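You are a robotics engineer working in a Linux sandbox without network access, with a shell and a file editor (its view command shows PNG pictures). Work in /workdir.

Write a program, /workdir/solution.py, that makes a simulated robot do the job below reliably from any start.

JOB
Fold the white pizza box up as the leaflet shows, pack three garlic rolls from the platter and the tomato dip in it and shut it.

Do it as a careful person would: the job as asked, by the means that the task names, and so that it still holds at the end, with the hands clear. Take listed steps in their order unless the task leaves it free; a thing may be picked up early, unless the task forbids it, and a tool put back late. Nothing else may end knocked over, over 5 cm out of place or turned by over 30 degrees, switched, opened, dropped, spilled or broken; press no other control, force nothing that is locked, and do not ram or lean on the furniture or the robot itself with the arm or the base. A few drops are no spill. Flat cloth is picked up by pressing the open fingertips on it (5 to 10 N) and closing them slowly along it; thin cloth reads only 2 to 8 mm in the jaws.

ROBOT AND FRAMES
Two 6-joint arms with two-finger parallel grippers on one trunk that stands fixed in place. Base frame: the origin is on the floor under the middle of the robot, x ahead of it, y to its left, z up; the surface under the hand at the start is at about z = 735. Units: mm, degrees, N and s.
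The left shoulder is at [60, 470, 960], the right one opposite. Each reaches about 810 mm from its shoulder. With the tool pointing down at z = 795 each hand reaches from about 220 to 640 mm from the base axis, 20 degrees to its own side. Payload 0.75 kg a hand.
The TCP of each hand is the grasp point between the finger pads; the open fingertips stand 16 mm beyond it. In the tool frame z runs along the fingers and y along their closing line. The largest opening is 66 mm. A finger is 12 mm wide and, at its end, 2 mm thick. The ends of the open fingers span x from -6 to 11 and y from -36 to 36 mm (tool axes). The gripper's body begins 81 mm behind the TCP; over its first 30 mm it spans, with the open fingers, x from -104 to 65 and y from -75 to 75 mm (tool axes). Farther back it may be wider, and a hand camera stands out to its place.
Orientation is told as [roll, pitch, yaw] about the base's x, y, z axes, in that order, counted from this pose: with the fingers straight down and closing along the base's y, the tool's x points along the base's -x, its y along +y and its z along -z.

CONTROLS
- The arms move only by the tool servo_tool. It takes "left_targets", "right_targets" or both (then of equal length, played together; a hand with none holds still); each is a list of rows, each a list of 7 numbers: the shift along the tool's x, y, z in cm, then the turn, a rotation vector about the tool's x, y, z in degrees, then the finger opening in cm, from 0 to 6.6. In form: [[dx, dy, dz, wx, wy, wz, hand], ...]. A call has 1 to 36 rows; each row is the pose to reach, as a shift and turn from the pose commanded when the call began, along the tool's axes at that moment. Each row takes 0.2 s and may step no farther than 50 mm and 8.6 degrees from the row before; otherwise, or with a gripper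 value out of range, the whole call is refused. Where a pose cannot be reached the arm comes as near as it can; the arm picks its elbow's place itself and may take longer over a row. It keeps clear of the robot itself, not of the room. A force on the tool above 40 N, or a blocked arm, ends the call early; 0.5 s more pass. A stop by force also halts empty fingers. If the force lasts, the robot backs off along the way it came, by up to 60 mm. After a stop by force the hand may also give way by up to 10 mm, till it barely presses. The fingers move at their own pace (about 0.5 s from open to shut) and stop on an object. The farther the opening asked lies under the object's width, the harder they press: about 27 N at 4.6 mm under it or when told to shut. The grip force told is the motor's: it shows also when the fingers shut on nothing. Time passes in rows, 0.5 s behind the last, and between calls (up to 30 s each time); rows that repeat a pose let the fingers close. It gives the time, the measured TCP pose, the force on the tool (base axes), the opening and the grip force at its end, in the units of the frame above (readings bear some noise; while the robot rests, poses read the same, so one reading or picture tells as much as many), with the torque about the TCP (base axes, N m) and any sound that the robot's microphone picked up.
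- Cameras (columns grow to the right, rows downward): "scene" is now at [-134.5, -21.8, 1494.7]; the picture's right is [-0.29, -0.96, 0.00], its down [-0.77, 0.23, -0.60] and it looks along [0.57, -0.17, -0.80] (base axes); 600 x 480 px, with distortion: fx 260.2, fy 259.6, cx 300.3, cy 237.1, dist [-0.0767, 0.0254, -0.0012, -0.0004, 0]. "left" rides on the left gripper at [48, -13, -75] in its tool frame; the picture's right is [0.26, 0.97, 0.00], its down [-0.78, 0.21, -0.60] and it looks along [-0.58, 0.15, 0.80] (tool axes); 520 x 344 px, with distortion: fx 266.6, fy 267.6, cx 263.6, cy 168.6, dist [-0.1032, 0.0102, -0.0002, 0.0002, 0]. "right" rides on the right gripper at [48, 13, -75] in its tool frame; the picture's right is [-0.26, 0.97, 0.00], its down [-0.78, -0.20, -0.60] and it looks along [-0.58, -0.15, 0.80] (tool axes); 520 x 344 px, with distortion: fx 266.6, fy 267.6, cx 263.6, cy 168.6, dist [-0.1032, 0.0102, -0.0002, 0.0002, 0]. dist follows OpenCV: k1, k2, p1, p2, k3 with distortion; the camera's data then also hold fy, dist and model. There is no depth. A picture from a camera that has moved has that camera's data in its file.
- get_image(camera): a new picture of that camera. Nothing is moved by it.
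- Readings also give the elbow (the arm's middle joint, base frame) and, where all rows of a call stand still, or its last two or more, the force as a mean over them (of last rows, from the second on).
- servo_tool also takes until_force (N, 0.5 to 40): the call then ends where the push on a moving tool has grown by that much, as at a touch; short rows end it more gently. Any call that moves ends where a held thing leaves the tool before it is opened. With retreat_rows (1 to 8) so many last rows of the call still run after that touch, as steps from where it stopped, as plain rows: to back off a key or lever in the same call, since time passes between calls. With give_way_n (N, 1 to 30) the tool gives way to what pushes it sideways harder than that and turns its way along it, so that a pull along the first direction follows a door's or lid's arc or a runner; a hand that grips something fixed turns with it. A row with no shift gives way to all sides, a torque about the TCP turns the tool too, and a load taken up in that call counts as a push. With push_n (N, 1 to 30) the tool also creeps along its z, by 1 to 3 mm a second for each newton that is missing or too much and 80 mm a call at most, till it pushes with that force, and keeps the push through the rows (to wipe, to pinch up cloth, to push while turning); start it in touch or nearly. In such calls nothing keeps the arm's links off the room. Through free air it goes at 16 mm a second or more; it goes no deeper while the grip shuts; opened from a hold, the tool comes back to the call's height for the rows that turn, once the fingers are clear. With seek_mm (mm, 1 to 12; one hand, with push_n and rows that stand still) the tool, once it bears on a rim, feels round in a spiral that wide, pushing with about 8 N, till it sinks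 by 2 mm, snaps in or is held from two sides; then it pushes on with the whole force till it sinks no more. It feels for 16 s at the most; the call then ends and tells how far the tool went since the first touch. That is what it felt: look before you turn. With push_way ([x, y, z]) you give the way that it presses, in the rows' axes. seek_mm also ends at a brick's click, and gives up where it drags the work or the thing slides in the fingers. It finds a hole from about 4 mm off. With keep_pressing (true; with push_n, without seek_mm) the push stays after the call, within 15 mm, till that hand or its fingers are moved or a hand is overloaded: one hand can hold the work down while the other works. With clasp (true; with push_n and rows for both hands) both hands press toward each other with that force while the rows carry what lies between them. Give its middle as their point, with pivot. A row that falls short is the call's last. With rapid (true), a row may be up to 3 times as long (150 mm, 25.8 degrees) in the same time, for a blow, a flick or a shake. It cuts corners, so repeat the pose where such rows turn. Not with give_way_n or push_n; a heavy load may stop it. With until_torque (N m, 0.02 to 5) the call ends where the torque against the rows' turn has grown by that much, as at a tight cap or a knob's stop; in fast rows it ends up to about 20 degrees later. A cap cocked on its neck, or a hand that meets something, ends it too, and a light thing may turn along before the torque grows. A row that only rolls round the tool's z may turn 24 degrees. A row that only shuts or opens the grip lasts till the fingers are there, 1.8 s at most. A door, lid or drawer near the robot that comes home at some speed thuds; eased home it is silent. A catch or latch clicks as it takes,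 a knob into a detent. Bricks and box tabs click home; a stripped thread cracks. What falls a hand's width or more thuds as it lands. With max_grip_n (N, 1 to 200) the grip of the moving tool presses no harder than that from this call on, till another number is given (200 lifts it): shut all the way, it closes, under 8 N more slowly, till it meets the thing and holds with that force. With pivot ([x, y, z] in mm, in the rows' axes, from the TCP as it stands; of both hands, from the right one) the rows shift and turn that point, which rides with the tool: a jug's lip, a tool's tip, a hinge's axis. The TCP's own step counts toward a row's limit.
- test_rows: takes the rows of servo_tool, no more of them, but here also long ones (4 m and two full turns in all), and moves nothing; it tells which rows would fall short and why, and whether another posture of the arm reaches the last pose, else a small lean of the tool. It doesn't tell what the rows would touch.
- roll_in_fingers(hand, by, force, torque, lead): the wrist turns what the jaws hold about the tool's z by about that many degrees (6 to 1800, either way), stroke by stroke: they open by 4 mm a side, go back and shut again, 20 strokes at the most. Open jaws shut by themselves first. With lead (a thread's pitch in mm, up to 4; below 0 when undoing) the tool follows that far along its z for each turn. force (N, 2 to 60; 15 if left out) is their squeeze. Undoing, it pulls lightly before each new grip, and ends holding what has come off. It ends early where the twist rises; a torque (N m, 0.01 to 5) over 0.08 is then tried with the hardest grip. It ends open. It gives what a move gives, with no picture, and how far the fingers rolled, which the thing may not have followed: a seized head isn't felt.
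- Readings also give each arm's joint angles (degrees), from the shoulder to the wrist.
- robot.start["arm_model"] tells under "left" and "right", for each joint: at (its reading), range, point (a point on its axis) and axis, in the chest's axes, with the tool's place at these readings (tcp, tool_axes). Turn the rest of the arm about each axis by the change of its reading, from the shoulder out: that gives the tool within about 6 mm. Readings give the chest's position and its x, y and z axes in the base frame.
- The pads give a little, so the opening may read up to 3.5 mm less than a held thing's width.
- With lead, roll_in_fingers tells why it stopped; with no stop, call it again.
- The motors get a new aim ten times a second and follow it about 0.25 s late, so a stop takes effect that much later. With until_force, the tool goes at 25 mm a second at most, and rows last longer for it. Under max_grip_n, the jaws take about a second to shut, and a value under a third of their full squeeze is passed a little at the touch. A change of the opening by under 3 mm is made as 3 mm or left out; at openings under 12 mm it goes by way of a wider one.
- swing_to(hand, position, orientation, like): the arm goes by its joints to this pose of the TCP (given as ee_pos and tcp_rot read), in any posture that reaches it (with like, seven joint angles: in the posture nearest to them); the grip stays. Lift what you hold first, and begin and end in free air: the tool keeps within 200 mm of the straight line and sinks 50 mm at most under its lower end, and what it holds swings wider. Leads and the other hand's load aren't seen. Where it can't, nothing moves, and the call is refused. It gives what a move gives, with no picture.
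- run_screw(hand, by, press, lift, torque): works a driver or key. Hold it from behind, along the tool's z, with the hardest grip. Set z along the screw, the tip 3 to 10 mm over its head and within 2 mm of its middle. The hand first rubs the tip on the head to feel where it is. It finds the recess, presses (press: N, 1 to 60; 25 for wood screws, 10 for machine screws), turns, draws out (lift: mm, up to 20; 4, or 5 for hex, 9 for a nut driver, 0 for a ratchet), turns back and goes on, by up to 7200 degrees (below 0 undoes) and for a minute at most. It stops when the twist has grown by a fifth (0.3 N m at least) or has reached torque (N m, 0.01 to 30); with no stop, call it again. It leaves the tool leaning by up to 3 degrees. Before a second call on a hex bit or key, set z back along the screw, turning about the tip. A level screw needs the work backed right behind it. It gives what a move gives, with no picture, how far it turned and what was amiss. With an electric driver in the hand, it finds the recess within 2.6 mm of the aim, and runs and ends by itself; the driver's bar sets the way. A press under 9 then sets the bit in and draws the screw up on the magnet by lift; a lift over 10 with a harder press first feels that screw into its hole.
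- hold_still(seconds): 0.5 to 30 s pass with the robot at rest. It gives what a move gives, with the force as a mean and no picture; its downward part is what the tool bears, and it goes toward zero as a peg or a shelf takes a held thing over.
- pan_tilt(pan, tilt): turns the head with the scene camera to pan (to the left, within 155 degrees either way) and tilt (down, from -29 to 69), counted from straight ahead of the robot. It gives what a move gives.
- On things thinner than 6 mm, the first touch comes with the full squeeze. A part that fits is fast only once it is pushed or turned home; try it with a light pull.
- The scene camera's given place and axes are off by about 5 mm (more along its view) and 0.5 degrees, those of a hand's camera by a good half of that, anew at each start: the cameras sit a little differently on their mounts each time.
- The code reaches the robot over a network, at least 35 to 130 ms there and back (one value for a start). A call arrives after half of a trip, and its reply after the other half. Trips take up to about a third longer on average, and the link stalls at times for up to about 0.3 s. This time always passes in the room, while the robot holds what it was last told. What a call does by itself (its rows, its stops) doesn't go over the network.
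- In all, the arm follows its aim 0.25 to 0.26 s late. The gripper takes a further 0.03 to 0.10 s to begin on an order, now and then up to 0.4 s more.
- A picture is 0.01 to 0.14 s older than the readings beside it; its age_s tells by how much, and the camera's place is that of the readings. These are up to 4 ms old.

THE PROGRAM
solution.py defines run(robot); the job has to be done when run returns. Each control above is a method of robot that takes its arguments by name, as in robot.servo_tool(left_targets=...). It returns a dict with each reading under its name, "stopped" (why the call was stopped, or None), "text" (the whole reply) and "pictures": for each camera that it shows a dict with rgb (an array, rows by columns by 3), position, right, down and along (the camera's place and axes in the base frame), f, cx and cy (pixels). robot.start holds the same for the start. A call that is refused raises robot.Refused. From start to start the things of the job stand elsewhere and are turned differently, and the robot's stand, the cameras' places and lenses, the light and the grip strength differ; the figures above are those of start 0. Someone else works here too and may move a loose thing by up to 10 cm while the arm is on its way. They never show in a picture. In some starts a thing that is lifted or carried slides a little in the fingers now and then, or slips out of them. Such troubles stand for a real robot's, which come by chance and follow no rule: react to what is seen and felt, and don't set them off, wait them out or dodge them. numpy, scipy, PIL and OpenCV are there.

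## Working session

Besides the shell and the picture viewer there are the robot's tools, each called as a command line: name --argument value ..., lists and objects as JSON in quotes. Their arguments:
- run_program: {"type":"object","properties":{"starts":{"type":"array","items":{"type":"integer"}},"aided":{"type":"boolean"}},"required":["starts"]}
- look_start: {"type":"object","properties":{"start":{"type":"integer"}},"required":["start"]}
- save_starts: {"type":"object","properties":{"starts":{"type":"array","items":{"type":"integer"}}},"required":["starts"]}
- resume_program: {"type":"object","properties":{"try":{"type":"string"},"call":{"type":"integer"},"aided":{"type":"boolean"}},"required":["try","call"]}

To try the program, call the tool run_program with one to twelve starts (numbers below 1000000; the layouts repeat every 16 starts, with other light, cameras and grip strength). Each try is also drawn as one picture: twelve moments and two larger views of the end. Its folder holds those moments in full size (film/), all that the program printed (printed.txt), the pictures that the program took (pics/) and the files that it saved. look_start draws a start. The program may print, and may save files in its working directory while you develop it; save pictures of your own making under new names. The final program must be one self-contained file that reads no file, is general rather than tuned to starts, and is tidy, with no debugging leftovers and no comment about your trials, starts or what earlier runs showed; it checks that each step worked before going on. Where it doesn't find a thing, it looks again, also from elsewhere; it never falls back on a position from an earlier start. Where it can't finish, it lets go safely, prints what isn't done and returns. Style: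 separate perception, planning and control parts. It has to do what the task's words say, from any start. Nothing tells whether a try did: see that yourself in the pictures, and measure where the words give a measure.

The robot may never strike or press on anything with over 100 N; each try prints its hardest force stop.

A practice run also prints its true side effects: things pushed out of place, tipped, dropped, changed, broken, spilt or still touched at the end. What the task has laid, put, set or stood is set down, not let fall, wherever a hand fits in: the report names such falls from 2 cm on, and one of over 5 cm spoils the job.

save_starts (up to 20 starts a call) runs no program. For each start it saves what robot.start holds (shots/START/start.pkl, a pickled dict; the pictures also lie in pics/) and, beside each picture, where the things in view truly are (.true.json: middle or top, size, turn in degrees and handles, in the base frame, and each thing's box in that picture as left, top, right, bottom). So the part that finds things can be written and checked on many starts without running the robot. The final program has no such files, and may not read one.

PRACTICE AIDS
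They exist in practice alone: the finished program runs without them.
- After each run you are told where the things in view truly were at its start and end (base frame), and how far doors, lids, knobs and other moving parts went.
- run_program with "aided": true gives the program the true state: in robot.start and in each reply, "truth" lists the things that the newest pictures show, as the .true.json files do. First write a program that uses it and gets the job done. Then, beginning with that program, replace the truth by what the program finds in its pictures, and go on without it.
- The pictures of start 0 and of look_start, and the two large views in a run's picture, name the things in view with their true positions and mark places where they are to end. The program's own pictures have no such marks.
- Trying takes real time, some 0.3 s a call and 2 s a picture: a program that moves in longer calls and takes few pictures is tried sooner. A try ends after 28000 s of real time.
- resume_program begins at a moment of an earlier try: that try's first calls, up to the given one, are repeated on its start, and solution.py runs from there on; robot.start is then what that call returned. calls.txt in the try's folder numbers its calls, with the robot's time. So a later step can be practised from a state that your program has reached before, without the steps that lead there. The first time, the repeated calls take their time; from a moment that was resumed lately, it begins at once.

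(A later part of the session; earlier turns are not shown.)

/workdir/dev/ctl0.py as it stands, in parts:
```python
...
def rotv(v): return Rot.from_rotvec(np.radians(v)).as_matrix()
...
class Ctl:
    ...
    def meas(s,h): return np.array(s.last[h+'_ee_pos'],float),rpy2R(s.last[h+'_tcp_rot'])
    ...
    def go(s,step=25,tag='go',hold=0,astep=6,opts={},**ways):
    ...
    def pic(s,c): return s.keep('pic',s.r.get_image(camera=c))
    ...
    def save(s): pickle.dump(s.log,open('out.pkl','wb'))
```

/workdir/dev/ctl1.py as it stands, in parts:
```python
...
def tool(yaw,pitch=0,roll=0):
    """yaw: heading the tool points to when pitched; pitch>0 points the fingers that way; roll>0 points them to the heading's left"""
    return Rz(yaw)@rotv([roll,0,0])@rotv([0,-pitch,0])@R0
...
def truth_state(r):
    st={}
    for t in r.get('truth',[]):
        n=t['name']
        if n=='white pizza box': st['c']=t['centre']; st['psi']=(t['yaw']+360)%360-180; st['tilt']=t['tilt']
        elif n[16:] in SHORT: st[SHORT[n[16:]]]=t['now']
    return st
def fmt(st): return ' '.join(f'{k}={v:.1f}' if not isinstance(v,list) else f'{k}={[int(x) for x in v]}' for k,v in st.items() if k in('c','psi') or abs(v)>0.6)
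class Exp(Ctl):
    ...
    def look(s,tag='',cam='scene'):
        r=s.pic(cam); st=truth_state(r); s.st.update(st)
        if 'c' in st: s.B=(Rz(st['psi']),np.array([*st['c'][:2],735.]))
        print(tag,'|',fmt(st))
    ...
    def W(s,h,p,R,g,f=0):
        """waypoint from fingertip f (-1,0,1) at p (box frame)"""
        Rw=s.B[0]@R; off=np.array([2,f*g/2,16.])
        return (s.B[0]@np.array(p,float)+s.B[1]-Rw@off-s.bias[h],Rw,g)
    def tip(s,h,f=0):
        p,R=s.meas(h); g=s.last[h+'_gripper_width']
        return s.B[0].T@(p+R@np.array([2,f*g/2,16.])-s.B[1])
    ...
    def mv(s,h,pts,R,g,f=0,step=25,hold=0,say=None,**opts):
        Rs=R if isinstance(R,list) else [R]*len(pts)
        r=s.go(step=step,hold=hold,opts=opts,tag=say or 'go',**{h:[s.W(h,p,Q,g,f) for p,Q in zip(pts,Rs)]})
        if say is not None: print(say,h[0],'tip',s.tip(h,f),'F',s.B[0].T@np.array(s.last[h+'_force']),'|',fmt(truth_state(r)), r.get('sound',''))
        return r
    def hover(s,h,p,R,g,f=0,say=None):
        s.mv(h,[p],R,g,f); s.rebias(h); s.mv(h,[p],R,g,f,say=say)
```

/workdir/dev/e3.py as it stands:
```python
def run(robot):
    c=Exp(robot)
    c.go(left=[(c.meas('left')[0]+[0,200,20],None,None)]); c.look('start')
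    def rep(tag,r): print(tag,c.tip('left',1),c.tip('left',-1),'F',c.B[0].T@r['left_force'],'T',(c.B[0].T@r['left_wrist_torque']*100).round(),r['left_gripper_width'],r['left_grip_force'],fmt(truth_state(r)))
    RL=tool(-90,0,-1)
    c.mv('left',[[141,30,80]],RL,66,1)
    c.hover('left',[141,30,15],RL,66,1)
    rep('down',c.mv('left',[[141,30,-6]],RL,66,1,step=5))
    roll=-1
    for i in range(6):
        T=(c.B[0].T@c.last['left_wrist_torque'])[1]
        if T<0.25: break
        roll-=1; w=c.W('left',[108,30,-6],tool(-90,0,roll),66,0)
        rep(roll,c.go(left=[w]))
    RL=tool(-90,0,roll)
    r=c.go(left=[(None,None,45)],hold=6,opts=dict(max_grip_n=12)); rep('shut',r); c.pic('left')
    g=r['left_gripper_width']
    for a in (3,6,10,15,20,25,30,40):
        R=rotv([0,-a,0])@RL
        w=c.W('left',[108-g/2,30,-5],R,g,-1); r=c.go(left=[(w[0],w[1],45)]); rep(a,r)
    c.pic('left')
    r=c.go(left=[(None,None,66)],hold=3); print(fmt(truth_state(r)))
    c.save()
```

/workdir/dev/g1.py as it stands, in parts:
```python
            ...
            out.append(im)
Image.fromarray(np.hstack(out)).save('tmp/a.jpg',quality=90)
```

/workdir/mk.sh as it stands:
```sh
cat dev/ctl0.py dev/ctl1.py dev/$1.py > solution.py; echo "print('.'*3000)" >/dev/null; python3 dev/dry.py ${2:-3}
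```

run_program --starts '[3]' --aided true

```text
start 3: the program ran to its end; ended at 30 s after 20 calls; force stops 0; side effects: pizza box is still touched; pizza box left side is still touched; picture: runs/011_start3/film.png
truly, at the start (base frame, mm): white pizza box middle [389.0, 80.0, 736.0], turned -159.0 degrees; garlic roll middle [288.0, -295.0, 760.0], turned 174.0 degrees; white pizza box inside top [390.0, 78.0, 738.0], turned -159.0 degrees; garlic roll middle [447.0, -312.0, 760.0], turned -106.0 degrees; garlic roll middle [368.0, -303.0, 760.0], turned -146.0 degrees; tomato dip middle [527.0, -320.0, 760.0], turned -96.0 degrees; white pizza box right back ear middle [326.0, -59.0, 736.0], turned to 0.0 degrees (shut 90.0, open 0.0); white pizza box right side middle [288.0, 41.0, 736.0], turned to -0.0 degrees (shut 90.0, open 0.0); white pizza box back wall middle [428.0, -22.0, 736.0], turned to -0.0 degrees (shut 90.0, open 0.0); white pizza box right lid wing middle [374.0, -156.0, 736.0], turned to 0.0 degrees (shut 90.0, open 0.0); white pizza box right front ear middle [250.0, 142.0, 736.0], turned to -0.0 degrees (shut 90.0, open 0.0); white pizza box lid middle [464.0, -118.0, 736.0], turned to 0.0 degrees (shut 90.0, open 0.0); white pizza box front wall middle [351.0, 181.0, 736.0], turned to -0.0 degrees (shut 90.0, open 0.0); white pizza box wall top middle [341.0, 209.0, 736.0], turned to -0.0 degrees (shut 90.0, open 0.0); white pizza box left back ear middle [528.0, 17.0, 736.0], turned to 0.0 degrees (shut 90.0, open 0.0); white pizza box left side middle [491.0, 118.0, 736.0], turned to -0.0 degrees (shut 90.0, open 0.0)
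truly, at the end (base frame, mm): white pizza box middle [397.0, 79.0, 736.0], turned -160.0 degrees; garlic roll middle [288.0, -295.0, 760.0], turned 174.0 degrees; white pizza box inside top [398.0, 77.0, 738.0], turned -160.0 degrees; garlic roll middle [447.0, -312.0, 760.0], turned -106.0 degrees; garlic roll middle [368.0, -303.0, 760.0], turned -146.0 degrees; tomato dip middle [527.0, -320.0, 760.0], turned -96.0 degrees; white pizza box left side middle [499.0, 116.0, 737.0], turned to 0.2 degrees (shut 90.0, open 0.0); white pizza box left front ear middle [462.0, 217.0, 737.0], turned to 0.0 degrees (shut 90.0, open 0.0); white pizza box front wall middle [360.0, 180.0, 737.0], turned to 0.0 degrees (shut 90.0, open 0.0); white pizza box left back ear middle [535.0, 15.0, 737.0], turned to 0.0 degrees (shut 90.0, open 0.0); white pizza box wall top middle [350.0, 209.0, 737.0], turned to -0.0 degrees (shut 90.0, open 0.0); white pizza box inner wall middle [340.0, 236.0, 737.0], turned to -0.0 degrees (shut 90.0, open 0.0); white pizza box back wall middle [434.0, -23.0, 737.0], turned to 0.0 degrees (shut 90.0, open 0.0); white pizza box right side middle [296.0, 42.0, 737.0], turned to 0.0 degrees (shut 90.0, open 0.0); white pizza box right front ear middle [259.0, 143.0, 737.0], turned to 0.0 degrees (shut 90.0, open 0.0); white pizza box left lid wing middle [562.0, -90.0, 737.0], turned to 0.0 degrees (shut 90.0, open 0.0)
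truly, parts that move: white pizza box right back ear turns from 90 (shut) to 0 (open) degrees: 0 at the start, 0 to 0 on the way, 0 at the end; white pizza box right side turns from 90 (shut) to 0 (open) degrees: -0 at the start, -0 to -0 on the way, 0 at the end; white pizza box back wall turns from 90 (shut) to 0 (open) degrees: -0 at the start, -0 to -0 on the way, 0 at the end; white pizza box right lid wing turns from 90 (shut) to 0 (open) degrees: 0 at the start, 0 to 0 on the way, 0 at the end; white pizza box right front ear turns from 90 (shut) to 0 (open) degrees: -0 at the start, -0 to -0 on the way, 0 at the end; white pizza box lid turns from 90 (shut) to 0 (open) degrees: 0 at the start, 0 to 0 on the way, 0 at the end; white pizza box front wall turns from 90 (shut) to 0 (open) degrees: -0 at the start, -0 to -0 on the way, 0 at the end; white pizza box wall top turns from 90 (shut) to 0 (open) degrees: -0 at the start, -0 to -0 on the way, -0 at the end
start | c=[389, 80, 736] psi=21.0
down [139.5  28.4   3.9] [73.6 28.7  5.2] F [-2.   5.7 15. ] T [ 18.  57. -13.] 65.9 0.1 c=[390, 79, 736] psi=21.0
-2 [139.7  28.1   2.4] [73.8 28.6  5.2] F [-4.2  8.9 17.1] T [  6.  54. -16.] 65.9 0.1 c=[390, 79, 736] psi=21.0
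-3 [139.9  28.3   1.6] [74.8 28.7  5.1] F [-6.3  9.  15.5] T [  7. -49.  15.] 65.2 0.1 c=[390, 80, 737] psi=21.0
shut [137.1  27.4   2. ] [80.9 27.6  5.2] F [-3.3  6.6 14.3] T [ 2. 47. -9.] 56.3 9.7 c=[394, 81, 736] psi=20.0
3 [136.7  27.1   4.6] [80.6 27.4  5.1] F [-0.9  2.8 16.9] T [18. 70. -6.] 56.1 9.8 c=[394, 81, 736] psi=20.0 Sf=2.8
6 [136.7  26.6   7.7] [81.1 26.8  5.2] F [-0.6  2.3 17.4] T [ 14.  71. -28.] 55.7 9.7 c=[394, 80, 736] psi=20.0 Sf=6.3
10 [136.   26.6  11.7] [81.  26.7  5.2] F [-1.8  3.2 17.8] T [ 26.  77. -23.] 55.4 9.8 c=[394, 80, 736] psi=20.0 Sf=10.8
15 [134.7  26.8  15.9] [84.4 26.7  5.1] F [-0.6  2.4 13.3] T [16. 51.  1.] 51.5 7.3 c=[395, 80, 736] psi=20.0 Sf=15.1
20 [131.3  26.6  18.4] [86.2 26.3  4.7] F [-1.5  1.4 14.2] T [14. 37.  0.] 47.2 0.0 c=[395, 80, 737] psi=20.0
25 [127.5  26.2  21. ] [86.7 26.   4.5] F [-1.8  1.4 13.3] T [21. 29. -4.] 44.0 0.1 c=[396, 80, 737] psi=20.0
30 [125.5  26.4  24.1] [86.5 25.9  4.3] F [-2.2  1.4 13. ] T [18. 31.  1.] 43.8 0.1 c=[397, 80, 737] psi=20.0
40 [121.5  26.4  29.8] [86.3 25.6  3.5] F [-0.5  0.9  5.9] T [-1.  7. -4.] 44.0 0.2 c=[398, 80, 736] psi=20.0
c=[397, 79, 736] psi=20.0
```

```bash
cd /workdir
python3 - <<'EOF'
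s=open('/workdir/dev/e3.py').read()
s=s.replace("RL=tool(-90,0,-1)","RL=tool(-90,0,-2)").replace("roll=-1\n","roll=-2\n")
s=s.replace("    r=c.go(left=[(None,None,45)],hold=6,opts=dict(max_grip_n=12)); rep('shut',r); c.pic('left')","""    r=c.go(left=[(None,None,45)],hold=6,opts=dict(max_grip_n=13)); rep('shut',r)""")
s=s.replace("[108-g/2,30,-5]","[108-g/2,30,-14]").replace("(3,6,10,15,20,25,30,40)","(3,10,15,20,25,30,35,40,45,50)")
s=s.replace("    c.pic('left')\n    r=c.go","        if a==30: c.pic('left')\n    r=c.go")
open('/workdir/dev/e3.py','w').write(s)
EOF
sh mk.sh e3 3
```

```text
dry ok 17 calls
```

run_program --starts '[3]' --aided true

```text
start 3: the program ran to its end; ended at 29 s after 20 calls; force stops 0; side effects: pizza box is still touched; pizza box left side is still touched; picture: runs/012_start3/film.png
truly, at the start (base frame, mm): white pizza box middle [389.0, 80.0, 736.0], turned -159.0 degrees; garlic roll middle [288.0, -295.0, 760.0], turned 174.0 degrees; white pizza box inside top [390.0, 78.0, 738.0], turned -159.0 degrees; garlic roll middle [447.0, -312.0, 760.0], turned -106.0 degrees; garlic roll middle [368.0, -303.0, 760.0], turned -146.0 degrees; tomato dip middle [527.0, -320.0, 760.0], turned -96.0 degrees; white pizza box right back ear middle [326.0, -59.0, 736.0], turned to 0.0 degrees (shut 90.0, open 0.0); white pizza box right side middle [288.0, 41.0, 736.0], turned to -0.0 degrees (shut 90.0, open 0.0); white pizza box back wall middle [428.0, -22.0, 736.0], turned to -0.0 degrees (shut 90.0, open 0.0); white pizza box right lid wing middle [374.0, -156.0, 736.0], turned to 0.0 degrees (shut 90.0, open 0.0); white pizza box right front ear middle [250.0, 142.0, 736.0], turned to -0.0 degrees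 (shut 90.0, open 0.0); white pizza box lid middle [464.0, -118.0, 736.0], turned to 0.0 degrees (shut 90.0, open 0.0); white pizza box front wall middle [351.0, 181.0, 736.0], turned to -0.0 degrees (shut 90.0, open 0.0); white pizza box wall top middle [341.0, 209.0, 736.0], turned to -0.0 degrees (shut 90.0, open 0.0); white pizza box left back ear middle [528.0, 17.0, 736.0], turned to 0.0 degrees (shut 90.0, open 0.0); white pizza box left side middle [491.0, 118.0, 736.0], turned to -0.0 degrees (shut 90.0, open 0.0)
truly, at the end (base frame, mm): white pizza box middle [401.0, 76.0, 737.0], turned -160.0 degrees; garlic roll middle [288.0, -295.0, 760.0], turned 174.0 degrees; white pizza box inside top [401.0, 74.0, 738.0], turned -160.0 degrees; garlic roll middle [447.0, -312.0, 760.0], turned -106.0 degrees; garlic roll middle [368.0, -303.0, 760.0], turned -146.0 degrees; tomato dip middle [527.0, -320.0, 760.0], turned -96.0 degrees; white pizza box left side middle [502.0, 113.0, 738.0], turned to 3.9 degrees (shut 90.0, open 0.0); white pizza box left front ear middle [466.0, 214.0, 738.0], turned to 0.0 degrees (shut 90.0, open 0.0); white pizza box front wall middle [364.0, 178.0, 737.0], turned to 0.0 degrees (shut 90.0, open 0.0); white pizza box left back ear middle [539.0, 11.0, 738.0], turned to 0.0 degrees (shut 90.0, open 0.0); white pizza box wall top middle [354.0, 206.0, 737.0], turned to -0.0 degrees (shut 90.0, open 0.0); white pizza box inner wall middle [344.0, 234.0, 737.0], turned to -0.0 degrees (shut 90.0, open 0.0); white pizza box back wall middle [437.0, -26.0, 737.0], turned to 0.0 degrees (shut 90.0, open 0.0); white pizza box right side middle [299.0, 39.0, 737.0], turned to 0.0 degrees (shut 90.0, open 0.0); white pizza box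 right front ear middle [263.0, 141.0, 737.0], turned to -0.0 degrees (shut 90.0, open 0.0); white pizza box right back ear middle [335.0, -62.0, 737.0], turned to 0.0 degrees (shut 90.0, open 0.0)
truly, parts that move: white pizza box right back ear turns from 90 (shut) to 0 (open) degrees: 0 at the start, 0 to 0 on the way, 0 at the end; white pizza box right side turns from 90 (shut) to 0 (open) degrees: -0 at the start, -0 to -0 on the way, 0 at the end; white pizza box back wall turns from 90 (shut) to 0 (open) degrees: -0 at the start, -0 to -0 on the way, 0 at the end; white pizza box right lid wing turns from 90 (shut) to 0 (open) degrees: 0 at the start, 0 to 0 on the way, 0 at the end; white pizza box right front ear turns from 90 (shut) to 0 (open) degrees: -0 at the start, -0 to -0 on the way, -0 at the end; white pizza box lid turns from 90 (shut) to 0 (open) degrees: 0 at the start, 0 to 0 on the way, 0 at the end; white pizza box front wall turns from 90 (shut) to 0 (open) degrees: -0 at the start, -0 to 0.1 on the way, 0 at the end; white pizza box wall top turns from 90 (shut) to 0 (open) degrees: -0 at the start, -0 to -0 on the way, -0 at the end
start | c=[389, 80, 736] psi=21.0
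down [139.1  29.1   2.4] [73.3 29.1  5.2] F [-2.3  6.2 14.7] T [ 17.  56. -10.] 65.9 0.1 c=[389, 80, 736] psi=21.0
-3 [139.3  28.8   1.8] [73.5 29.1  5.2] F [-5.5  8.6 16. ] T [9. 6. 1.] 65.9 0.0 c=[390, 80, 736] psi=21.0
shut [137.2  28.2   1.8] [79.9 28.2  4.9] F [-1.4  3.2 13.8] T [12. 54. -5.] 57.4 12.2 c=[394, 81, 736] psi=20.0
3 [138.9  24.7   4.8] [83.3 24.9  5. ] F [-3.6  7.  24.4] T [ 22.  92. -14.] 55.6 12.4 c=[396, 79, 736] psi=20.0 Sf=3.2
10 [137.8  24.3  11.5] [82.9 24.3  5. ] F [-3.2  7.2 25.4] T [ 25. 103. -34.] 55.3 11.8 c=[397, 79, 736] psi=20.0 Sf=10.9
15 [137.   23.4  16.7] [83.6 23.1  5.1] F [-4.1  5.5 21.9] T [22. 91. -8.] 54.6 11.7 c=[398, 78, 736] psi=20.0 Sf=16.3
20 [135.5  22.7  20.9] [83.6 22.5  5. ] F [-4.8  6.  22.8] T [28. 89. -8.] 54.2 10.7 c=[398, 78, 736] psi=20.0 Sf=21.7
25 [129.3  21.9  22. ] [88.  21.3  4.8] F [-2.4  2.4 19. ] T [18. 42. -5.] 44.7 0.2 c=[399, 77, 737] psi=20.0 Sf=3.2
30 [126.9  22.4  24.9] [87.5 21.6  4.4] F [-2.6  3.3 18.4] T [18. 36.  0.] 44.5 0.1 c=[399, 77, 737] psi=20.0 Sf=3.2
35 [124.6  22.8  27.9] [87.1 22.   4. ] F [-3.4  3.  16.5] T [14. 31.  0.] 44.5 0.2 c=[399, 77, 737] psi=20.0 Sf=3.2
40 [122.5  22.4  30.3] [87.5 21.4  3.4] F [-2.5  2.4 14.3] T [10. 22. -1.] 44.2 0.0 c=[401, 76, 737] psi=20.0 Sf=3.3
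45 [119.5  22.9  32.8] [87.  21.7  2.9] F [-1.5  1.9 12.8] T [12. 21.  5.] 44.2 0.0 c=[401, 76, 737] psi=20.0 Sf=3.7
50 [116.8  23.6  35.1] [87.  22.5  2.4] F [-2.2  0.1 11.4] T [ 8. 15.  2.] 44.2 0.1 c=[401, 76, 737] psi=20.0 Sf=3.9
c=[401, 76, 737] psi=20.0 Sf=3.9
```

```bash
cd /workdir; cat > dev/e4.py <<'EOF'
def run(robot):
    c=Exp(robot)
    RH=tool(70,45)
    c.go(left=[(c.meas('left')[0]+[0,200,20],None,None)]); c.look('start')
    c.hover('right',[0,-25,25],RH,0)
    c.mv('right',[[-10,-34,-24]],RH,0,step=5,hold=1,say='hold'); c.look()
    Y=45
    RL=tool(-90,0,-7)
    c.mv('left',[[150,Y,80]],RL,66,1)
    c.hover('left',[143,Y,15],RL,66,1)
    c.mv('left',[[143,Y,1]],RL,66,1,step=4,say='down')
    c.mv('left',[[130,Y,2],[118,Y,3]],RL,66,1,step=5,say='in')
    c.mv('left',[[114,Y,5]],RL,66,1,step=5,say='in')
    for roll in (-15,-25,-35,-45):
        RL=tool(-90,0,roll)
        c.mv('left',[[114,Y,5]],RL,66,1,step=5,say=str(roll))
    for p in ([112,Y,12],[110,Y,20],[108,Y,28],[104,Y,36],[96,Y,42],[85,Y,45]):
        c.mv('left',[p],RL,66,1,step=6,say='up')
    c.pic('right')
    c.mv('left',[[150,Y,50]],RL,66,1,step=8,say='back'); c.look()
    c.save()
EOF
sh mk.sh e4 3
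```

```text
dry ok 21 calls  !! call 14 left ik err 53 q [ 25.9  70.   26.6  33.1 109.1 -40.9]
  !! call 15 left ik err 47 q [ 26.1  70.   27.8  33.2 109.  -40.8]
  !! call 16 left ik err 34 q [ 26.2  70.   29.1  33.3 109.  -40.6]
  !! call 17 left ik err 19 q [ 26.3  70.   30.5  33.3 109.  -40.5]
  !! call 18 left ik err 1 q [ 26.6  69.   33.5  33.3 108.2 -40.7]
  !! call 21 left ik err 133 q [ 23.5  64.   30.6  30.9 112.  -42.7]
```

```bash
cd /workdir; cat > dev/e4.py <<'EOF'
def run(robot):
    c=Exp(robot)
    RH=tool(70,45)
    c.go(left=[(c.meas('left')[0]+[0,200,20],None,None)]); c.look('start')
    c.hover('right',[0,-25,25],RH,0)
    c.mv('right',[[-10,-34,-24]],RH,0,step=5,hold=1,say='hold'); c.look()
    Y=55
    RL=tool(-90,0,-7)
    c.mv('left',[[150,Y,80]],RL,66,1)
    c.hover('left',[143,Y,15],RL,66,1)
    c.mv('left',[[143,Y,1]],RL,66,1,step=4,say='down')
    c.mv('left',[[130,Y,2],[116,Y,4]],RL,66,1,step=5,say='in')
    for roll in (-15,-25,-33):
        RL=tool(-90,0,roll)
        c.mv('left',[[114,Y,5]],RL,66,1,step=5,say=str(roll))
    for p in ([112,Y,12],[110,Y,20],[108,Y,28],[104,Y,36],[96,Y,42]):
        c.mv('left',[p],RL,66,1,step=6,say='up')
    c.mv('left',[[120,Y,60]],tool(-90,0,0),66,1,step=8,say='back'); c.look()
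    RL=tool(0,0,-7)
    c.mv('left',[[0,200,80]],RL,66,1)
    c.hover('left',[0,202,15],RL,66,1)
    c.mv('left',[[0,202,1]],RL,66,1,step=4,say='down')
    c.mv('left',[[0,190,2],[0,178,3]],RL,66,1,step=5,say='in')
    for roll in (-15,-25,-35,-45,-55):
        RL=tool(0,0,roll)
        c.mv('left',[[0,178,4]],RL,66,1,step=5,say=str(roll))
    for p in ([0,176,12],[0,174,20],[0,170,30],[0,160,45]):
        c.mv('left',[p],RL,66,1,step=6,say='up')
    c.pic('left')
    c.save()
EOF
sh mk.sh e4 3
```

```text
dry ok 32 calls
```

run_program --starts '[3]' --aided true

```text
start 3: the program ran to its end; ended at 50 s after 36 calls; force stops 4, the hardest at 58 N; side effects: pizza box is still touched; picture: runs/013_start3/film.png
truly, at the start (base frame, mm): white pizza box middle [389.0, 80.0, 736.0], turned -159.0 degrees; garlic roll middle [288.0, -295.0, 760.0], turned 174.0 degrees; white pizza box inside top [390.0, 78.0, 738.0], turned -159.0 degrees; garlic roll middle [447.0, -312.0, 760.0], turned -106.0 degrees; garlic roll middle [368.0, -303.0, 760.0], turned -146.0 degrees; tomato dip middle [527.0, -320.0, 760.0], turned -96.0 degrees; white pizza box right back ear middle [326.0, -59.0, 736.0], turned to 0.0 degrees (shut 90.0, open 0.0); white pizza box right side middle [288.0, 41.0, 736.0], turned to -0.0 degrees (shut 90.0, open 0.0); white pizza box back wall middle [428.0, -22.0, 736.0], turned to -0.0 degrees (shut 90.0, open 0.0); white pizza box right lid wing middle [374.0, -156.0, 736.0], turned to 0.0 degrees (shut 90.0, open 0.0); white pizza box right front ear middle [250.0, 142.0, 736.0], turned to -0.0 degrees (shut 90.0, open 0.0); white pizza box lid middle [464.0, -118.0, 736.0], turned to 0.0 degrees (shut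 90.0, open 0.0); white pizza box front wall middle [351.0, 181.0, 736.0], turned to -0.0 degrees (shut 90.0, open 0.0); white pizza box wall top middle [341.0, 209.0, 736.0], turned to -0.0 degrees (shut 90.0, open 0.0); white pizza box left back ear middle [528.0, 17.0, 736.0], turned to 0.0 degrees (shut 90.0, open 0.0); white pizza box left side middle [491.0, 118.0, 736.0], turned to -0.0 degrees (shut 90.0, open 0.0)
truly, at the end (base frame, mm): white pizza box middle [397.0, 61.0, 737.0], turned -158.0 degrees; garlic roll middle [289.0, -297.0, 760.0], turned 173.0 degrees; white pizza box inside top [397.0, 59.0, 738.0], turned -158.0 degrees; garlic roll middle [447.0, -317.0, 760.0], turned -107.0 degrees; garlic roll middle [368.0, -307.0, 760.0], turned -147.0 degrees; tomato dip middle [527.0, -327.0, 760.0], turned -97.0 degrees; white pizza box inner wall middle [333.0, 216.0, 737.0], turned to -0.0 degrees (shut 90.0, open 0.0); white pizza box wall top middle [344.0, 189.0, 737.0], turned to 0.0 degrees (shut 90.0, open 0.0); white pizza box back wall middle [438.0, -39.0, 736.0], turned to -0.0 degrees (shut 90.0, open 0.0); white pizza box front wall middle [355.0, 161.0, 737.0], turned to 0.0 degrees (shut 90.0, open 0.0); white pizza box left side middle [497.0, 102.0, 737.0], turned to 0.0 degrees (shut 90.0, open 0.0); white pizza box right side middle [297.0, 20.0, 737.0], turned to 0.0 degrees (shut 90.0, open 0.0); white pizza box right front ear middle [256.0, 119.0, 737.0], turned to 0.0 degrees (shut 90.0, open 0.0); white pizza box left back ear middle [538.0, 3.0, 737.0], turned to 0.1 degrees (shut 90.0, open 0.0); white pizza box right back ear middle [338.0, -80.0, 737.0], turned to 0.0 degrees (shut 90.0, open 0.0); white pizza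 box left front ear middle [456.0, 202.0, 737.0], turned to 0.0 degrees (shut 90.0, open 0.0)
truly, parts that move: white pizza box right back ear turns from 90 (shut) to 0 (open) degrees: 0 at the start, 0 to 0 on the way, 0 at the end; white pizza box right side turns from 90 (shut) to 0 (open) degrees: -0 at the start, -0 to -0 on the way, 0 at the end; white pizza box back wall turns from 90 (shut) to 0 (open) degrees: -0 at the start, -0 to -0 on the way, -0 at the end; white pizza box right lid wing turns from 90 (shut) to 0 (open) degrees: 0 at the start, 0 to 0 on the way, 0 at the end; white pizza box right front ear turns from 90 (shut) to 0 (open) degrees: -0 at the start, -0 to -0 on the way, 0 at the end; white pizza box lid turns from 90 (shut) to 0 (open) degrees: 0 at the start, 0 to 0 on the way, -0 at the end; white pizza box front wall turns from 90 (shut) to 0 (open) degrees: -0 at the start, -0 to -0 on the way, 0 at the end; white pizza box wall top turns from 90 (shut) to 0 (open) degrees: -0 at the start, -0 to -0 on the way, 0 at the end
.8   5.3] F [ 1.4  0.8 12.3] | c=[389, 80, 736] psi=21.0 
 | c=[389, 80, 736] psi=21.0
down l tip [141.6  55.1   1.9] F [-0.4  3.4  6. ] | c=[389, 80, 736] psi=21.0 
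in l tip [131.3  57.9   2.2] F [ 7.2 -4.6  2.9] | c=[389, 79, 736] psi=21.0 
-15 l tip [122.1  60.2   2.5] F [1.7 3.7 1.6] | c=[383, 75, 736] psi=23.0 
-25 l tip [121.5  60.    2.6] F [1.7 3.4 2.3] | c=[382, 75, 736] psi=23.0 
-33 l tip [121.5  60.4   2.7] F [0.7 5.1 3.8] | c=[382, 75, 736] psi=23.0 
up l tip [121.4  60.4   2.7] F [ 7.6 -3.8 -2.1] | c=[382, 74, 736] psi=23.0 
up l tip [115.1  61.    6. ] F [ 4.7 -3.2 -2.3] | c=[380, 73, 736] psi=24.0 
up l tip [104.2  57.   11.3] F [ 4.2 -4.5 -2.2] | c=[380, 73, 736] psi=24.0 
up l tip [101.5  57.1  19.9] F [ 4.6 -3.4 -1.4] | c=[380, 73, 736] psi=24.0 
up l tip [93.  57.  26.7] F [ 4.5 -3.9 -1.5] | c=[380, 73, 736] psi=24.0 
back l tip [115.9  56.4  46. ] F [ 2.5 -4.2 -1.3] | c=[380, 73, 736] psi=24.0 
 | c=[380, 73, 736] psi=24.0
down l tip [ -2.2 200.8   1.6] F [-0.3  1.5  9.8] | c=[380, 73, 736] psi=24.0 
in l tip [ -2.4 200.2   1.2] F [-4.5 21.5 26.9] | c=[380, 73, 736] psi=24.0 
STOPPED -15 stopped in row 2 (left hand): the force on the tool passed its limit at 42 N (the readings are from after the stop); the commanded pose is now the measured one
-15 l tip [ -2.4 201.9   2. ] F [-1.5  2.3  0.5] | c=[380, 73, 736] psi=24.0 
STOPPED -25 stopped in row 4 (left hand): the force on the tool passed its limit at 58 N (the readings are from after the stop); the commanded pose is now the measured one
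-25 l tip [  0.4 201.8   2.8] F [-1.   2.6  0.4] | c=[380, 73, 736] psi=24.0 
STOPPED -35 stopped in row 4 (left hand): the force on the tool passed its limit at 57 N (the readings are from after the stop); the commanded pose is now the measured one
-35 l tip [  1.5 195.2   2.1] F [ 0.2 -0.1  3.7] | c=[380, 72, 736] psi=24.0 
STOPPED -45 stopped in row 3 (left hand): the force on the tool passed its limit at 43 N (the readings are from after the stop); the commanded pose is now the measured one
-45 l tip [  0.  189.7   0.9] F [-0.   2.1  4.9] | c=[383, 65, 737] psi=24.0 
-55 l tip [  1.5 179.7   0.2] F [-0.5  0.1  2.7] | c=[396, 61, 736] psi=23.0 
up l tip [  1.9 180.7   2.8] F [ 0.5 -0.7 -2.9] | c=[397, 61, 737] psi=22.0 
up l tip [  1.9 178.3  10.6] F [ 1.1 -1.2 -3.7] | c=[397, 61, 737] psi=22.0 
up l tip [  1.7 174.9  20.5] F [ 1.3 -1.3 -3.1] | c=[397, 61, 737] psi=22.0 
up l tip [ -2.4 170.   34.5] F [-1.4  1.2 -3. ] | c=[397, 61, 737] psi=22.0
```

```bash
cd /workdir
cat > dev/e3.py <<'EOF'
def run(robot):
    c=Exp(robot)
    c.go(left=[(c.meas('left')[0]+[0,200,20],None,None)]); c.look('start')
    def rep(tag,r): print(tag,c.tip('left',1),c.tip('left',-1),'F',c.B[0].T@r['left_force'],'T',(c.B[0].T@r['left_wrist_torque']*100).round(),r['left_gripper_width'],r['left_grip_force'],fmt(truth_state(r)))
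    for k,(sq,angs) in enumerate(((16,(30,)),(16,(45,)))):
        RL=tool(-90,0,-3)
        c.mv('left',[[139,30,50]],RL,66,1)
        c.hover('left',[139,30,15],RL,66,1)
        rep('down',c.mv('left',[[138,32,-14]],RL,66,1,step=5))
        r=c.go(left=[(None,None,40)],hold=6,opts=dict(max_grip_n=sq)); rep('shut',r)
        g=r['left_gripper_width']
        for a in angs:
            way=[]
            for b in np.arange(5,a+1,5):
                R=rotv([0,-b,0])@RL
                w=c.W('left',[105-g/2,33,-18],R,g,-1); way.append((w[0],w[1],40))
            r=c.go(left=way); rep(a,r)
        r=c.go(left=[(None,None,66)],hold=2); rep('open',r)
        c.go(left=[(c.cmd['left'][0]+[0,0,40],None,66)]); c.look()
    c.save()
EOF
sh mk.sh e3 3
```

```text
dry ok 17 calls
```

run_program --starts '[3]' --aided true

```text
start 3: the program ran to its end; ended at 38 s after 20 calls; force stops 0; side effects: none; picture: runs/014_start3/film.png
truly, at the start (base frame, mm): white pizza box middle [389.0, 80.0, 736.0], turned -159.0 degrees; garlic roll middle [288.0, -295.0, 760.0], turned 174.0 degrees; white pizza box inside top [390.0, 78.0, 738.0], turned -159.0 degrees; garlic roll middle [447.0, -312.0, 760.0], turned -106.0 degrees; garlic roll middle [368.0, -303.0, 760.0], turned -146.0 degrees; tomato dip middle [527.0, -320.0, 760.0], turned -96.0 degrees; white pizza box right back ear middle [326.0, -59.0, 736.0], turned to 0.0 degrees (shut 90.0, open 0.0); white pizza box right side middle [288.0, 41.0, 736.0], turned to -0.0 degrees (shut 90.0, open 0.0); white pizza box back wall middle [428.0, -22.0, 736.0], turned to -0.0 degrees (shut 90.0, open 0.0); white pizza box right lid wing middle [374.0, -156.0, 736.0], turned to 0.0 degrees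 (shut 90.0, open 0.0); white pizza box right front ear middle [250.0, 142.0, 736.0], turned to -0.0 degrees (shut 90.0, open 0.0); white pizza box lid middle [464.0, -118.0, 736.0], turned to 0.0 degrees (shut 90.0, open 0.0); white pizza box front wall middle [351.0, 181.0, 736.0], turned to -0.0 degrees (shut 90.0, open 0.0); white pizza box wall top middle [341.0, 209.0, 736.0], turned to -0.0 degrees (shut 90.0, open 0.0); white pizza box left back ear middle [528.0, 17.0, 736.0], turned to 0.0 degrees (shut 90.0, open 0.0); white pizza box left side middle [491.0, 118.0, 736.0], turned to -0.0 degrees (shut 90.0, open 0.0)
truly, at the end (base frame, mm): white pizza box middle [399.0, 77.0, 737.0], turned -158.0 degrees; garlic roll middle [288.0, -295.0, 760.0], turned 174.0 degrees; white pizza box inside top [399.0, 76.0, 738.0], turned -158.0 degrees; garlic roll middle [447.0, -312.0, 760.0], turned -106.0 degrees; garlic roll middle [368.0, -303.0, 760.0], turned -146.0 degrees; tomato dip middle [527.0, -320.0, 760.0], turned -96.0 degrees; white pizza box left side middle [499.0, 117.0, 737.0], turned to 0.0 degrees (shut 90.0, open 0.0); white pizza box left front ear middle [459.0, 217.0, 737.0], turned to 0.2 degrees (shut 90.0, open 0.0); white pizza box front wall middle [358.0, 178.0, 737.0], turned to 0.0 degrees (shut 90.0, open 0.0); white pizza box wall top middle [347.0, 205.0, 737.0], turned to -0.0 degrees (shut 90.0, open 0.0); white pizza box left back ear middle [539.0, 17.0, 737.0], turned to 0.1 degrees (shut 90.0, open 0.0); white pizza box inner wall middle [336.0, 233.0, 737.0], turned to -0.0 degrees (shut 90.0, open 0.0); white pizza box back wall middle [439.0, -23.0, 737.0], turned to -0.0 degrees (shut 90.0, open 0.0); white pizza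 box right side middle [298.0, 37.0, 737.0], turned to 0.0 degrees (shut 90.0, open 0.0); white pizza box right front ear middle [258.0, 137.0, 737.0], turned to 0.0 degrees (shut 90.0, open 0.0); white pizza box right back ear middle [338.0, -63.0, 737.0], turned to 0.0 degrees (shut 90.0, open 0.0)
truly, parts that move: white pizza box right back ear turns from 90 (shut) to 0 (open) degrees: 0 at the start, 0 to 0 on the way, 0 at the end; white pizza box right side turns from 90 (shut) to 0 (open) degrees: -0 at the start, -0 to -0 on the way, 0 at the end; white pizza box back wall turns from 90 (shut) to 0 (open) degrees: -0 at the start, -0 to -0 on the way, -0 at the end; white pizza box right lid wing turns from 90 (shut) to 0 (open) degrees: 0 at the start, 0 to 0 on the way, 0 at the end; white pizza box right front ear turns from 90 (shut) to 0 (open) degrees: -0 at the start, -0 to -0 on the way, 0 at the end; white pizza box lid turns from 90 (shut) to 0 (open) degrees: 0 at the start, 0 to 0 on the way, 0 at the end; white pizza box front wall turns from 90 (shut) to 0 (open) degrees: -0 at the start, -0 to 0.1 on the way, 0 at the end; white pizza box wall top turns from 90 (shut) to 0 (open) degrees: -0 at the start, -0 to -0 on the way, -0 at the end
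start | c=[389, 80, 736] psi=21.0
down [138.1  28.2   1.7] [73.2 28.2  5.1] F [-3.4  7.2 22. ] T [ 24. -16.  14.] 65.0 0.1 c=[390, 80, 736] psi=21.0
shut [134.6  26.4   1.7] [76.6 26.5  5. ] F [-3.4  7.2 20.9] T [ 13.  55. -12.] 58.1 14.0 c=[392, 79, 736] psi=20.0
30 [116.8  20.3  22.7] [81.9 19.9  4.6] F [-6.2  4.1 21.8] T [38. 37.  6.] 39.3 0.1 c=[400, 75, 737] psi=20.0
open [138.2  20.4  35.6] [81.6 19.5  4.8] F [-1.4  4.7 23.2] T [ 22.  48. -11.] 64.4 0.1 c=[400, 75, 736] psi=20.0
 | c=[394, 80, 736] psi=21.0
down [138.   31.1   1.4] [73.7 30.8  5.2] F [-9.6 16.1 23.6] T [ 21. -60.  37.] 64.5 0.0 c=[394, 80, 736] psi=21.0
shut [136.5  28.5   1.8] [82.6 28.5  4.9] F [-3.3  7.9 19.4] T [ 24.  65. -17.] 54.0 15.1 c=[399, 80, 737] psi=20.0
45 [116.9  23.   30. ] [87.5 22.2  2.8] F [-1.8 -0.9 11.8] T [15.  8.  7.] 40.0 0.2 c=[407, 75, 737] psi=20.0
open [133.1  23.1  46.9] [87.  21.5  2.8] F [-0.7  4.5 19.7] T [26. 23. -7.] 63.8 0.1 c=[407, 75, 737] psi=20.0
 | c=[399, 77, 737] psi=22.0
```

```bash
cd /workdir; cat > dev/e3.py <<'EOF'
def run(robot):
    c=Exp(robot)
    c.go(left=[(c.meas('left')[0]+[0,200,20],None,None)]); c.look('start')
    def rep(tag,r): print(tag,c.tip('left',1),c.tip('left',-1),'F',c.B[0].T@r['left_force'],'T',(c.B[0].T@r['left_wrist_torque']*100).round(),r['left_gripper_width'],r['left_grip_force'],fmt(truth_state(r))); c.pic('left')
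    RL=tool(-90,0,-3)
    c.mv('left',[[139,30,50]],RL,66,1)
    c.hover('left',[139,30,15],RL,66,1)
    rep('down',c.mv('left',[[138,32,-10]],RL,66,1,step=5))
    r=c.go(left=[(None,None,45)],hold=6,opts=dict(max_grip_n=9)); rep('shut',r)
    g=r['left_gripper_width']
    for a in (6,12,16,19,22,25,28):
        R=rotv([0,-a,0])@RL
        w=c.W('left',[104-g/2,33,-14],R,g,-1)
        r=c.go(left=[(w[0],w[1],45)],astep=2); rep(a,r)
    c.save()
EOF
sh mk.sh e3 3
cat > dev/mont.py <<'EOF'
import sys,glob,numpy as np
from PIL import Image
# mont.py run cam [crop x0,y0,x1,y1] [scale] [cols] [slice]
d=sorted(glob.glob('runs/'+sys.argv[1]+'*'))[-1]; cam=sys.argv[2]
crop=eval(sys.argv[3]) if len(sys.argv)>3 else None; s=float(sys.argv[4]) if len(sys.argv)>4 else 1; n=int(sys.argv[5]) if len(sys.argv)>5 else 3
f=sorted(glob.glob(d+'/film/*.png')) if cam=='film' else sorted(glob.glob(d+f'/pics/*_{cam}.png'))
if len(sys.argv)>6: f=eval('f['+sys.argv[6]+']') if ':' in sys.argv[6] else [f[i] for i in eval(sys.argv[6]+',')]
ims=[]
for x in f:
    im=Image.open(x).convert('RGB')
    if 'left' in x or 'right' in x: im=im.rotate(180)
    if crop: im=im.crop(crop)
    im=im.resize((int(im.width*s),int(im.height*s)),Image.LANCZOS); a=np.array(im); a=(255*(a/255)**0.75).astype(np.uint8)
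    import cv2; cv2.putText(a,x.split('/')[-1][:-4],(3,12),0,.45,(255,255,0)); ims.append(a)
while len(ims)%n: ims.append(ims[0]*0)
Image.fromarray(np.vstack([np.hstack(ims[i:i+n]) for i in range(0,len(ims),n)])).save('tmp/a.jpg',quality=88)
EOF
```

```text
dry ok 13 calls
```

run_program --starts '[3]' --aided true

```text
start 3: the program ran to its end; ended at 25 s after 23 calls; force stops 0; side effects: pizza box is still touched; picture: runs/015_start3/film.png
truly, at the start (base frame, mm): white pizza box middle [389.0, 80.0, 736.0], turned -159.0 degrees; garlic roll middle [288.0, -295.0, 760.0], turned 174.0 degrees; white pizza box inside top [390.0, 78.0, 738.0], turned -159.0 degrees; garlic roll middle [447.0, -312.0, 760.0], turned -106.0 degrees; garlic roll middle [368.0, -303.0, 760.0], turned -146.0 degrees; tomato dip middle [527.0, -320.0, 760.0], turned -96.0 degrees; white pizza box right back ear middle [326.0, -59.0, 736.0], turned to 0.0 degrees (shut 90.0, open 0.0); white pizza box right side middle [288.0, 41.0, 736.0], turned to -0.0 degrees (shut 90.0, open 0.0); white pizza box back wall middle [428.0, -22.0, 736.0], turned to -0.0 degrees (shut 90.0, open 0.0); white pizza box right lid wing middle [374.0, -156.0, 736.0], turned to 0.0 degrees (shut 90.0, open 0.0); white pizza box right front ear middle [250.0, 142.0, 736.0], turned to -0.0 degrees (shut 90.0, open 0.0); white pizza box lid middle [464.0, -118.0, 736.0], turned to 0.0 degrees (shut 90.0, open 0.0); white pizza box front wall middle [351.0, 181.0, 736.0], turned to -0.0 degrees (shut 90.0, open 0.0); white pizza box wall top middle [341.0, 209.0, 736.0], turned to -0.0 degrees (shut 90.0, open 0.0); white pizza box left back ear middle [528.0, 17.0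, 736.0], turned to 0.0 degrees (shut 90.0, open 0.0); white pizza box left side middle [491.0, 118.0, 736.0], turned to -0.0 degrees (shut 90.0, open 0.0)
truly, at the end (base frame, mm): white pizza box middle [401.0, 77.0, 736.0], turned -160.0 degrees; garlic roll middle [288.0, -295.0, 760.0], turned 174.0 degrees; white pizza box inside top [402.0, 76.0, 738.0], turned -160.0 degrees; garlic roll middle [447.0, -312.0, 760.0], turned -106.0 degrees; garlic roll middle [368.0, -303.0, 760.0], turned -146.0 degrees; tomato dip middle [527.0, -320.0, 760.0], turned -96.0 degrees; white pizza box left side middle [503.0, 114.0, 737.0], turned to 0.0 degrees (shut 90.0, open 0.0); white pizza box left front ear middle [466.0, 215.0, 737.0], turned to 0.0 degrees (shut 90.0, open 0.0); white pizza box front wall middle [364.0, 179.0, 737.0], turned to 0.0 degrees (shut 90.0, open 0.0); white pizza box wall top middle [354.0, 207.0, 737.0], turned to -0.0 degrees (shut 90.0, open 0.0); white pizza box left back ear middle [539.0, 13.0, 737.0], turned to 0.0 degrees (shut 90.0, open 0.0); white pizza box inner wall middle [344.0, 235.0, 737.0], turned to -0.0 degrees (shut 90.0, open 0.0); white pizza box back wall middle [438.0, -25.0, 737.0], turned to 0.0 degrees (shut 90.0, open 0.0); white pizza box right side middle [299.0, 41.0, 737.0], turned to 0.0 degrees (shut 90.0, open 0.0); white pizza box right front ear middle [263.0, 142.0, 737.0], turned to 0.0 degrees (shut 90.0, open 0.0); white pizza box right back ear middle [336.0, -60.0, 737.0], turned to 0.0 degrees (shut 90.0, open 0.0)
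truly, parts that move: white pizza box right back ear turns from 90 (shut) to 0 (open) degrees: 0 at the start, 0 to 0 on the way, 0 at the end; white pizza box right side turns from 90 (shut) to 0 (open) degrees: -0 at the start, -0 to -0 on the way, 0 at the end; white pizza box back wall turns from 90 (shut) to 0 (open) degrees: -0 at the start, -0 to -0 on the way, 0 at the end; white pizza box right lid wing turns from 90 (shut) to 0 (open) degrees: 0 at the start, 0 to 0 on the way, 0 at the end; white pizza box right front ear turns from 90 (shut) to 0 (open) degrees: -0 at the start, -0 to -0 on the way, 0 at the end; white pizza box lid turns from 90 (shut) to 0 (open) degrees: 0 at the start, 0 to 0 on the way, 0 at the end; white pizza box front wall turns from 90 (shut) to 0 (open) degrees: -0 at the start, -0 to -0 on the way, 0 at the end; white pizza box wall top turns from 90 (shut) to 0 (open) degrees: -0 at the start, -0 to -0 on the way, -0 at the end
start | c=[389, 80, 736] psi=21.0
down [137.9  28.5   1.8] [72.3 28.3  5.1] F [-2.1  5.7 19.5] T [23. 17.  3.] 65.7 0.1 c=[390, 80, 736] psi=21.0
shut [136.5  28.    1.9] [77.1 27.8  5.2] F [-3.8  6.6 16. ] T [12. 17.  9.] 59.4 7.9 c=[393, 81, 736] psi=20.0
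6 [136.5  26.5   7.9] [77.4 26.4  5.2] F [-3.3  7.3 26.2] T [ 32. 109. -22.] 59.2 7.4 c=[394, 80, 736] psi=20.0 Sf=6.7
12 [133.5  25.   14. ] [78.3 25.   5.1] F [-4.7  5.3 21.8] T [ 32.  66. -20.] 55.9 0.1 c=[396, 79, 736] psi=20.0
16 [125.6  23.3  15.7] [80.7 23.3  5.1] F [-5.3  5.7 24.5] T [30. 70. -6.] 46.2 0.5 c=[399, 78, 736] psi=20.0
19 [124.7  23.   17.9] [80.4 23.1  5. ] F [-4.7  5.  21.5] T [34. 57. -9.] 46.1 0.1 c=[399, 78, 736] psi=20.0
22 [124.2  22.5  20.4] [81.1 22.4  5.1] F [-5.5  4.4 22.6] T [ 28.  54. -13.] 45.8 0.2 c=[400, 78, 736] psi=20.0
25 [122.7  22.5  22.4] [80.5 22.3  4.9] F [-5.5  3.2 21.7] T [28. 49.  1.] 45.6 0.1 c=[400, 78, 736] psi=20.0
28 [121.7  22.4  24.3] [80.7 22.1  4.6] F [-5.2  3.5 21.3] T [37. 50.  8.] 45.5 0.0 c=[401, 77, 736] psi=20.0
```

```bash
cd /workdir; python3 dev/mont.py 015 left "(100,130,420,300)" 1.5 3 1:
```

```text
(no output)
```

View /workdir/tmp/a.jpg

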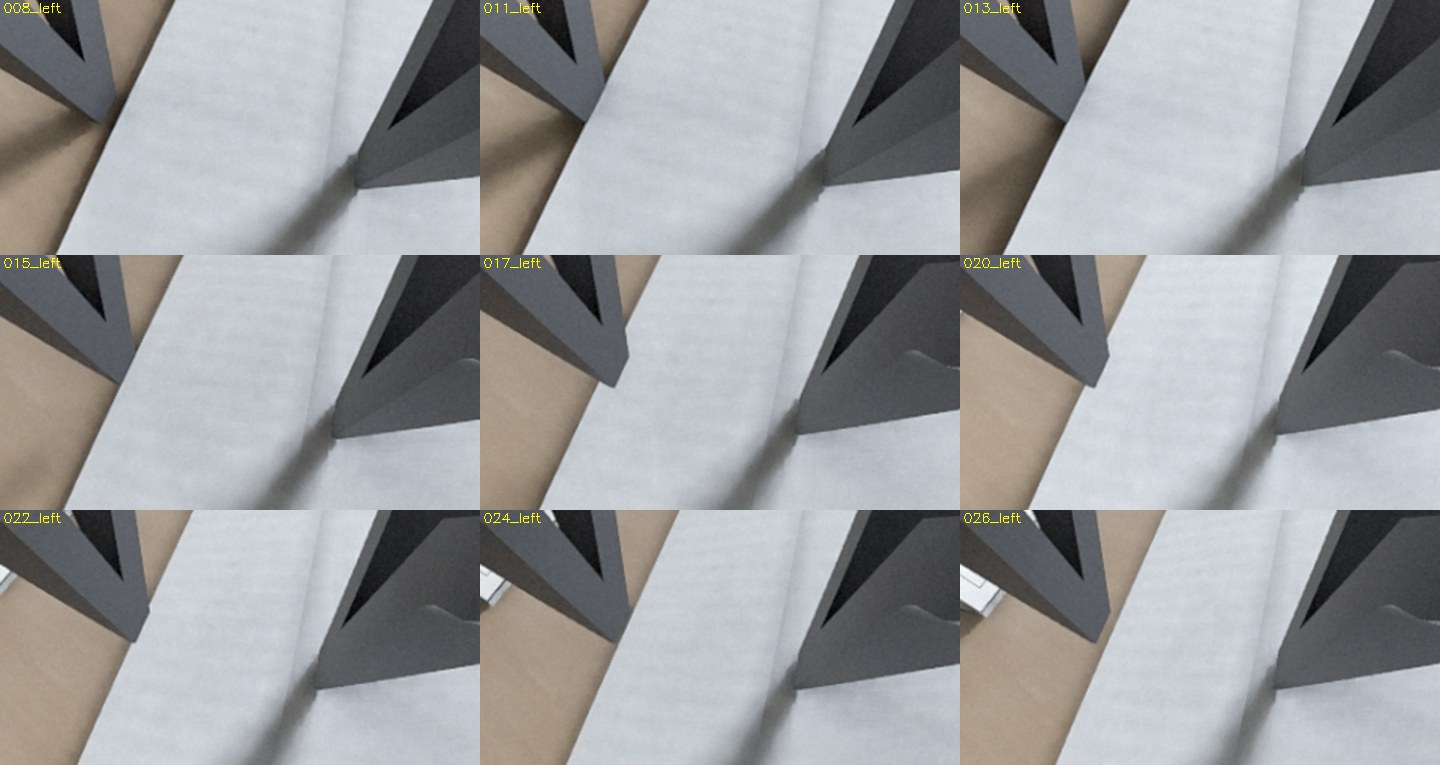

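```bash
cd /workdir
cat > dev/e3.py <<'EOF'
def run(robot):
    c=Exp(robot)
    c.go(left=[(c.meas('left')[0]+[0,200,20],None,None)]); c.look('start')
    def rep(tag,r): print(tag,c.tip('left',1),c.tip('left',-1)[[0,1]],'F',(c.B[0].T@r['left_force'])[2].round(),r['left_gripper_width'],r['left_grip_force'],fmt(truth_state(r)).split('psi')[1])
    def pinch(p,yaw,axis,P,N,angs,gmin):
        RL=tool(yaw,0,-3); p=np.array(p,float)
        c.mv('left',[p+[0,0,50]],RL,66,1)
        c.hover('left',p+[0,0,15],RL,66,1)
        c.mv('left',[p+[0,0,0]],RL,66,1,step=5)
        def push(way,hold=0,**k):
            Rc=c.cmd['left'][1]
            return c.go(left=way,hold=hold,astep=1.0,opts=dict(push_n=P,push_way=[float(x) for x in Rc.T@[0,0,-1]],**k))
        rep('down',push([(None,None,66)],hold=5))
        r=c.go(left=[(None,None,gmin)],hold=6,opts=dict(max_grip_n=N)); rep('shut',r)
        g=r['left_gripper_width']; p0,Ra,_=c.cmd['left']; off=np.array([2,-g/2,16]); piv=p0+Ra@off
        for a in angs:
            R=rotv(c.B[0]@np.array(axis)*a)@Ra
            r=push([(piv-R@off,R,gmin)]); rep(a,r)
            if r['left_grip_force']<2: break
        r=c.go(left=[(None,None,66)],hold=2); rep('open',r)
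        c.go(left=[(c.cmd['left'][0]+[0,0,70],None,66)]); c.look()
    pinch([139,30,0],-90,[0,-1,0],28,15,(8,16,22,28,34,40),40)
    pinch([-105,141,0],0,[1,0,0],18,8,(10,20,30,40,50),40)
    c.save()
EOF
sh mk.sh e3 3
```

```text
dry ok 19 calls
```

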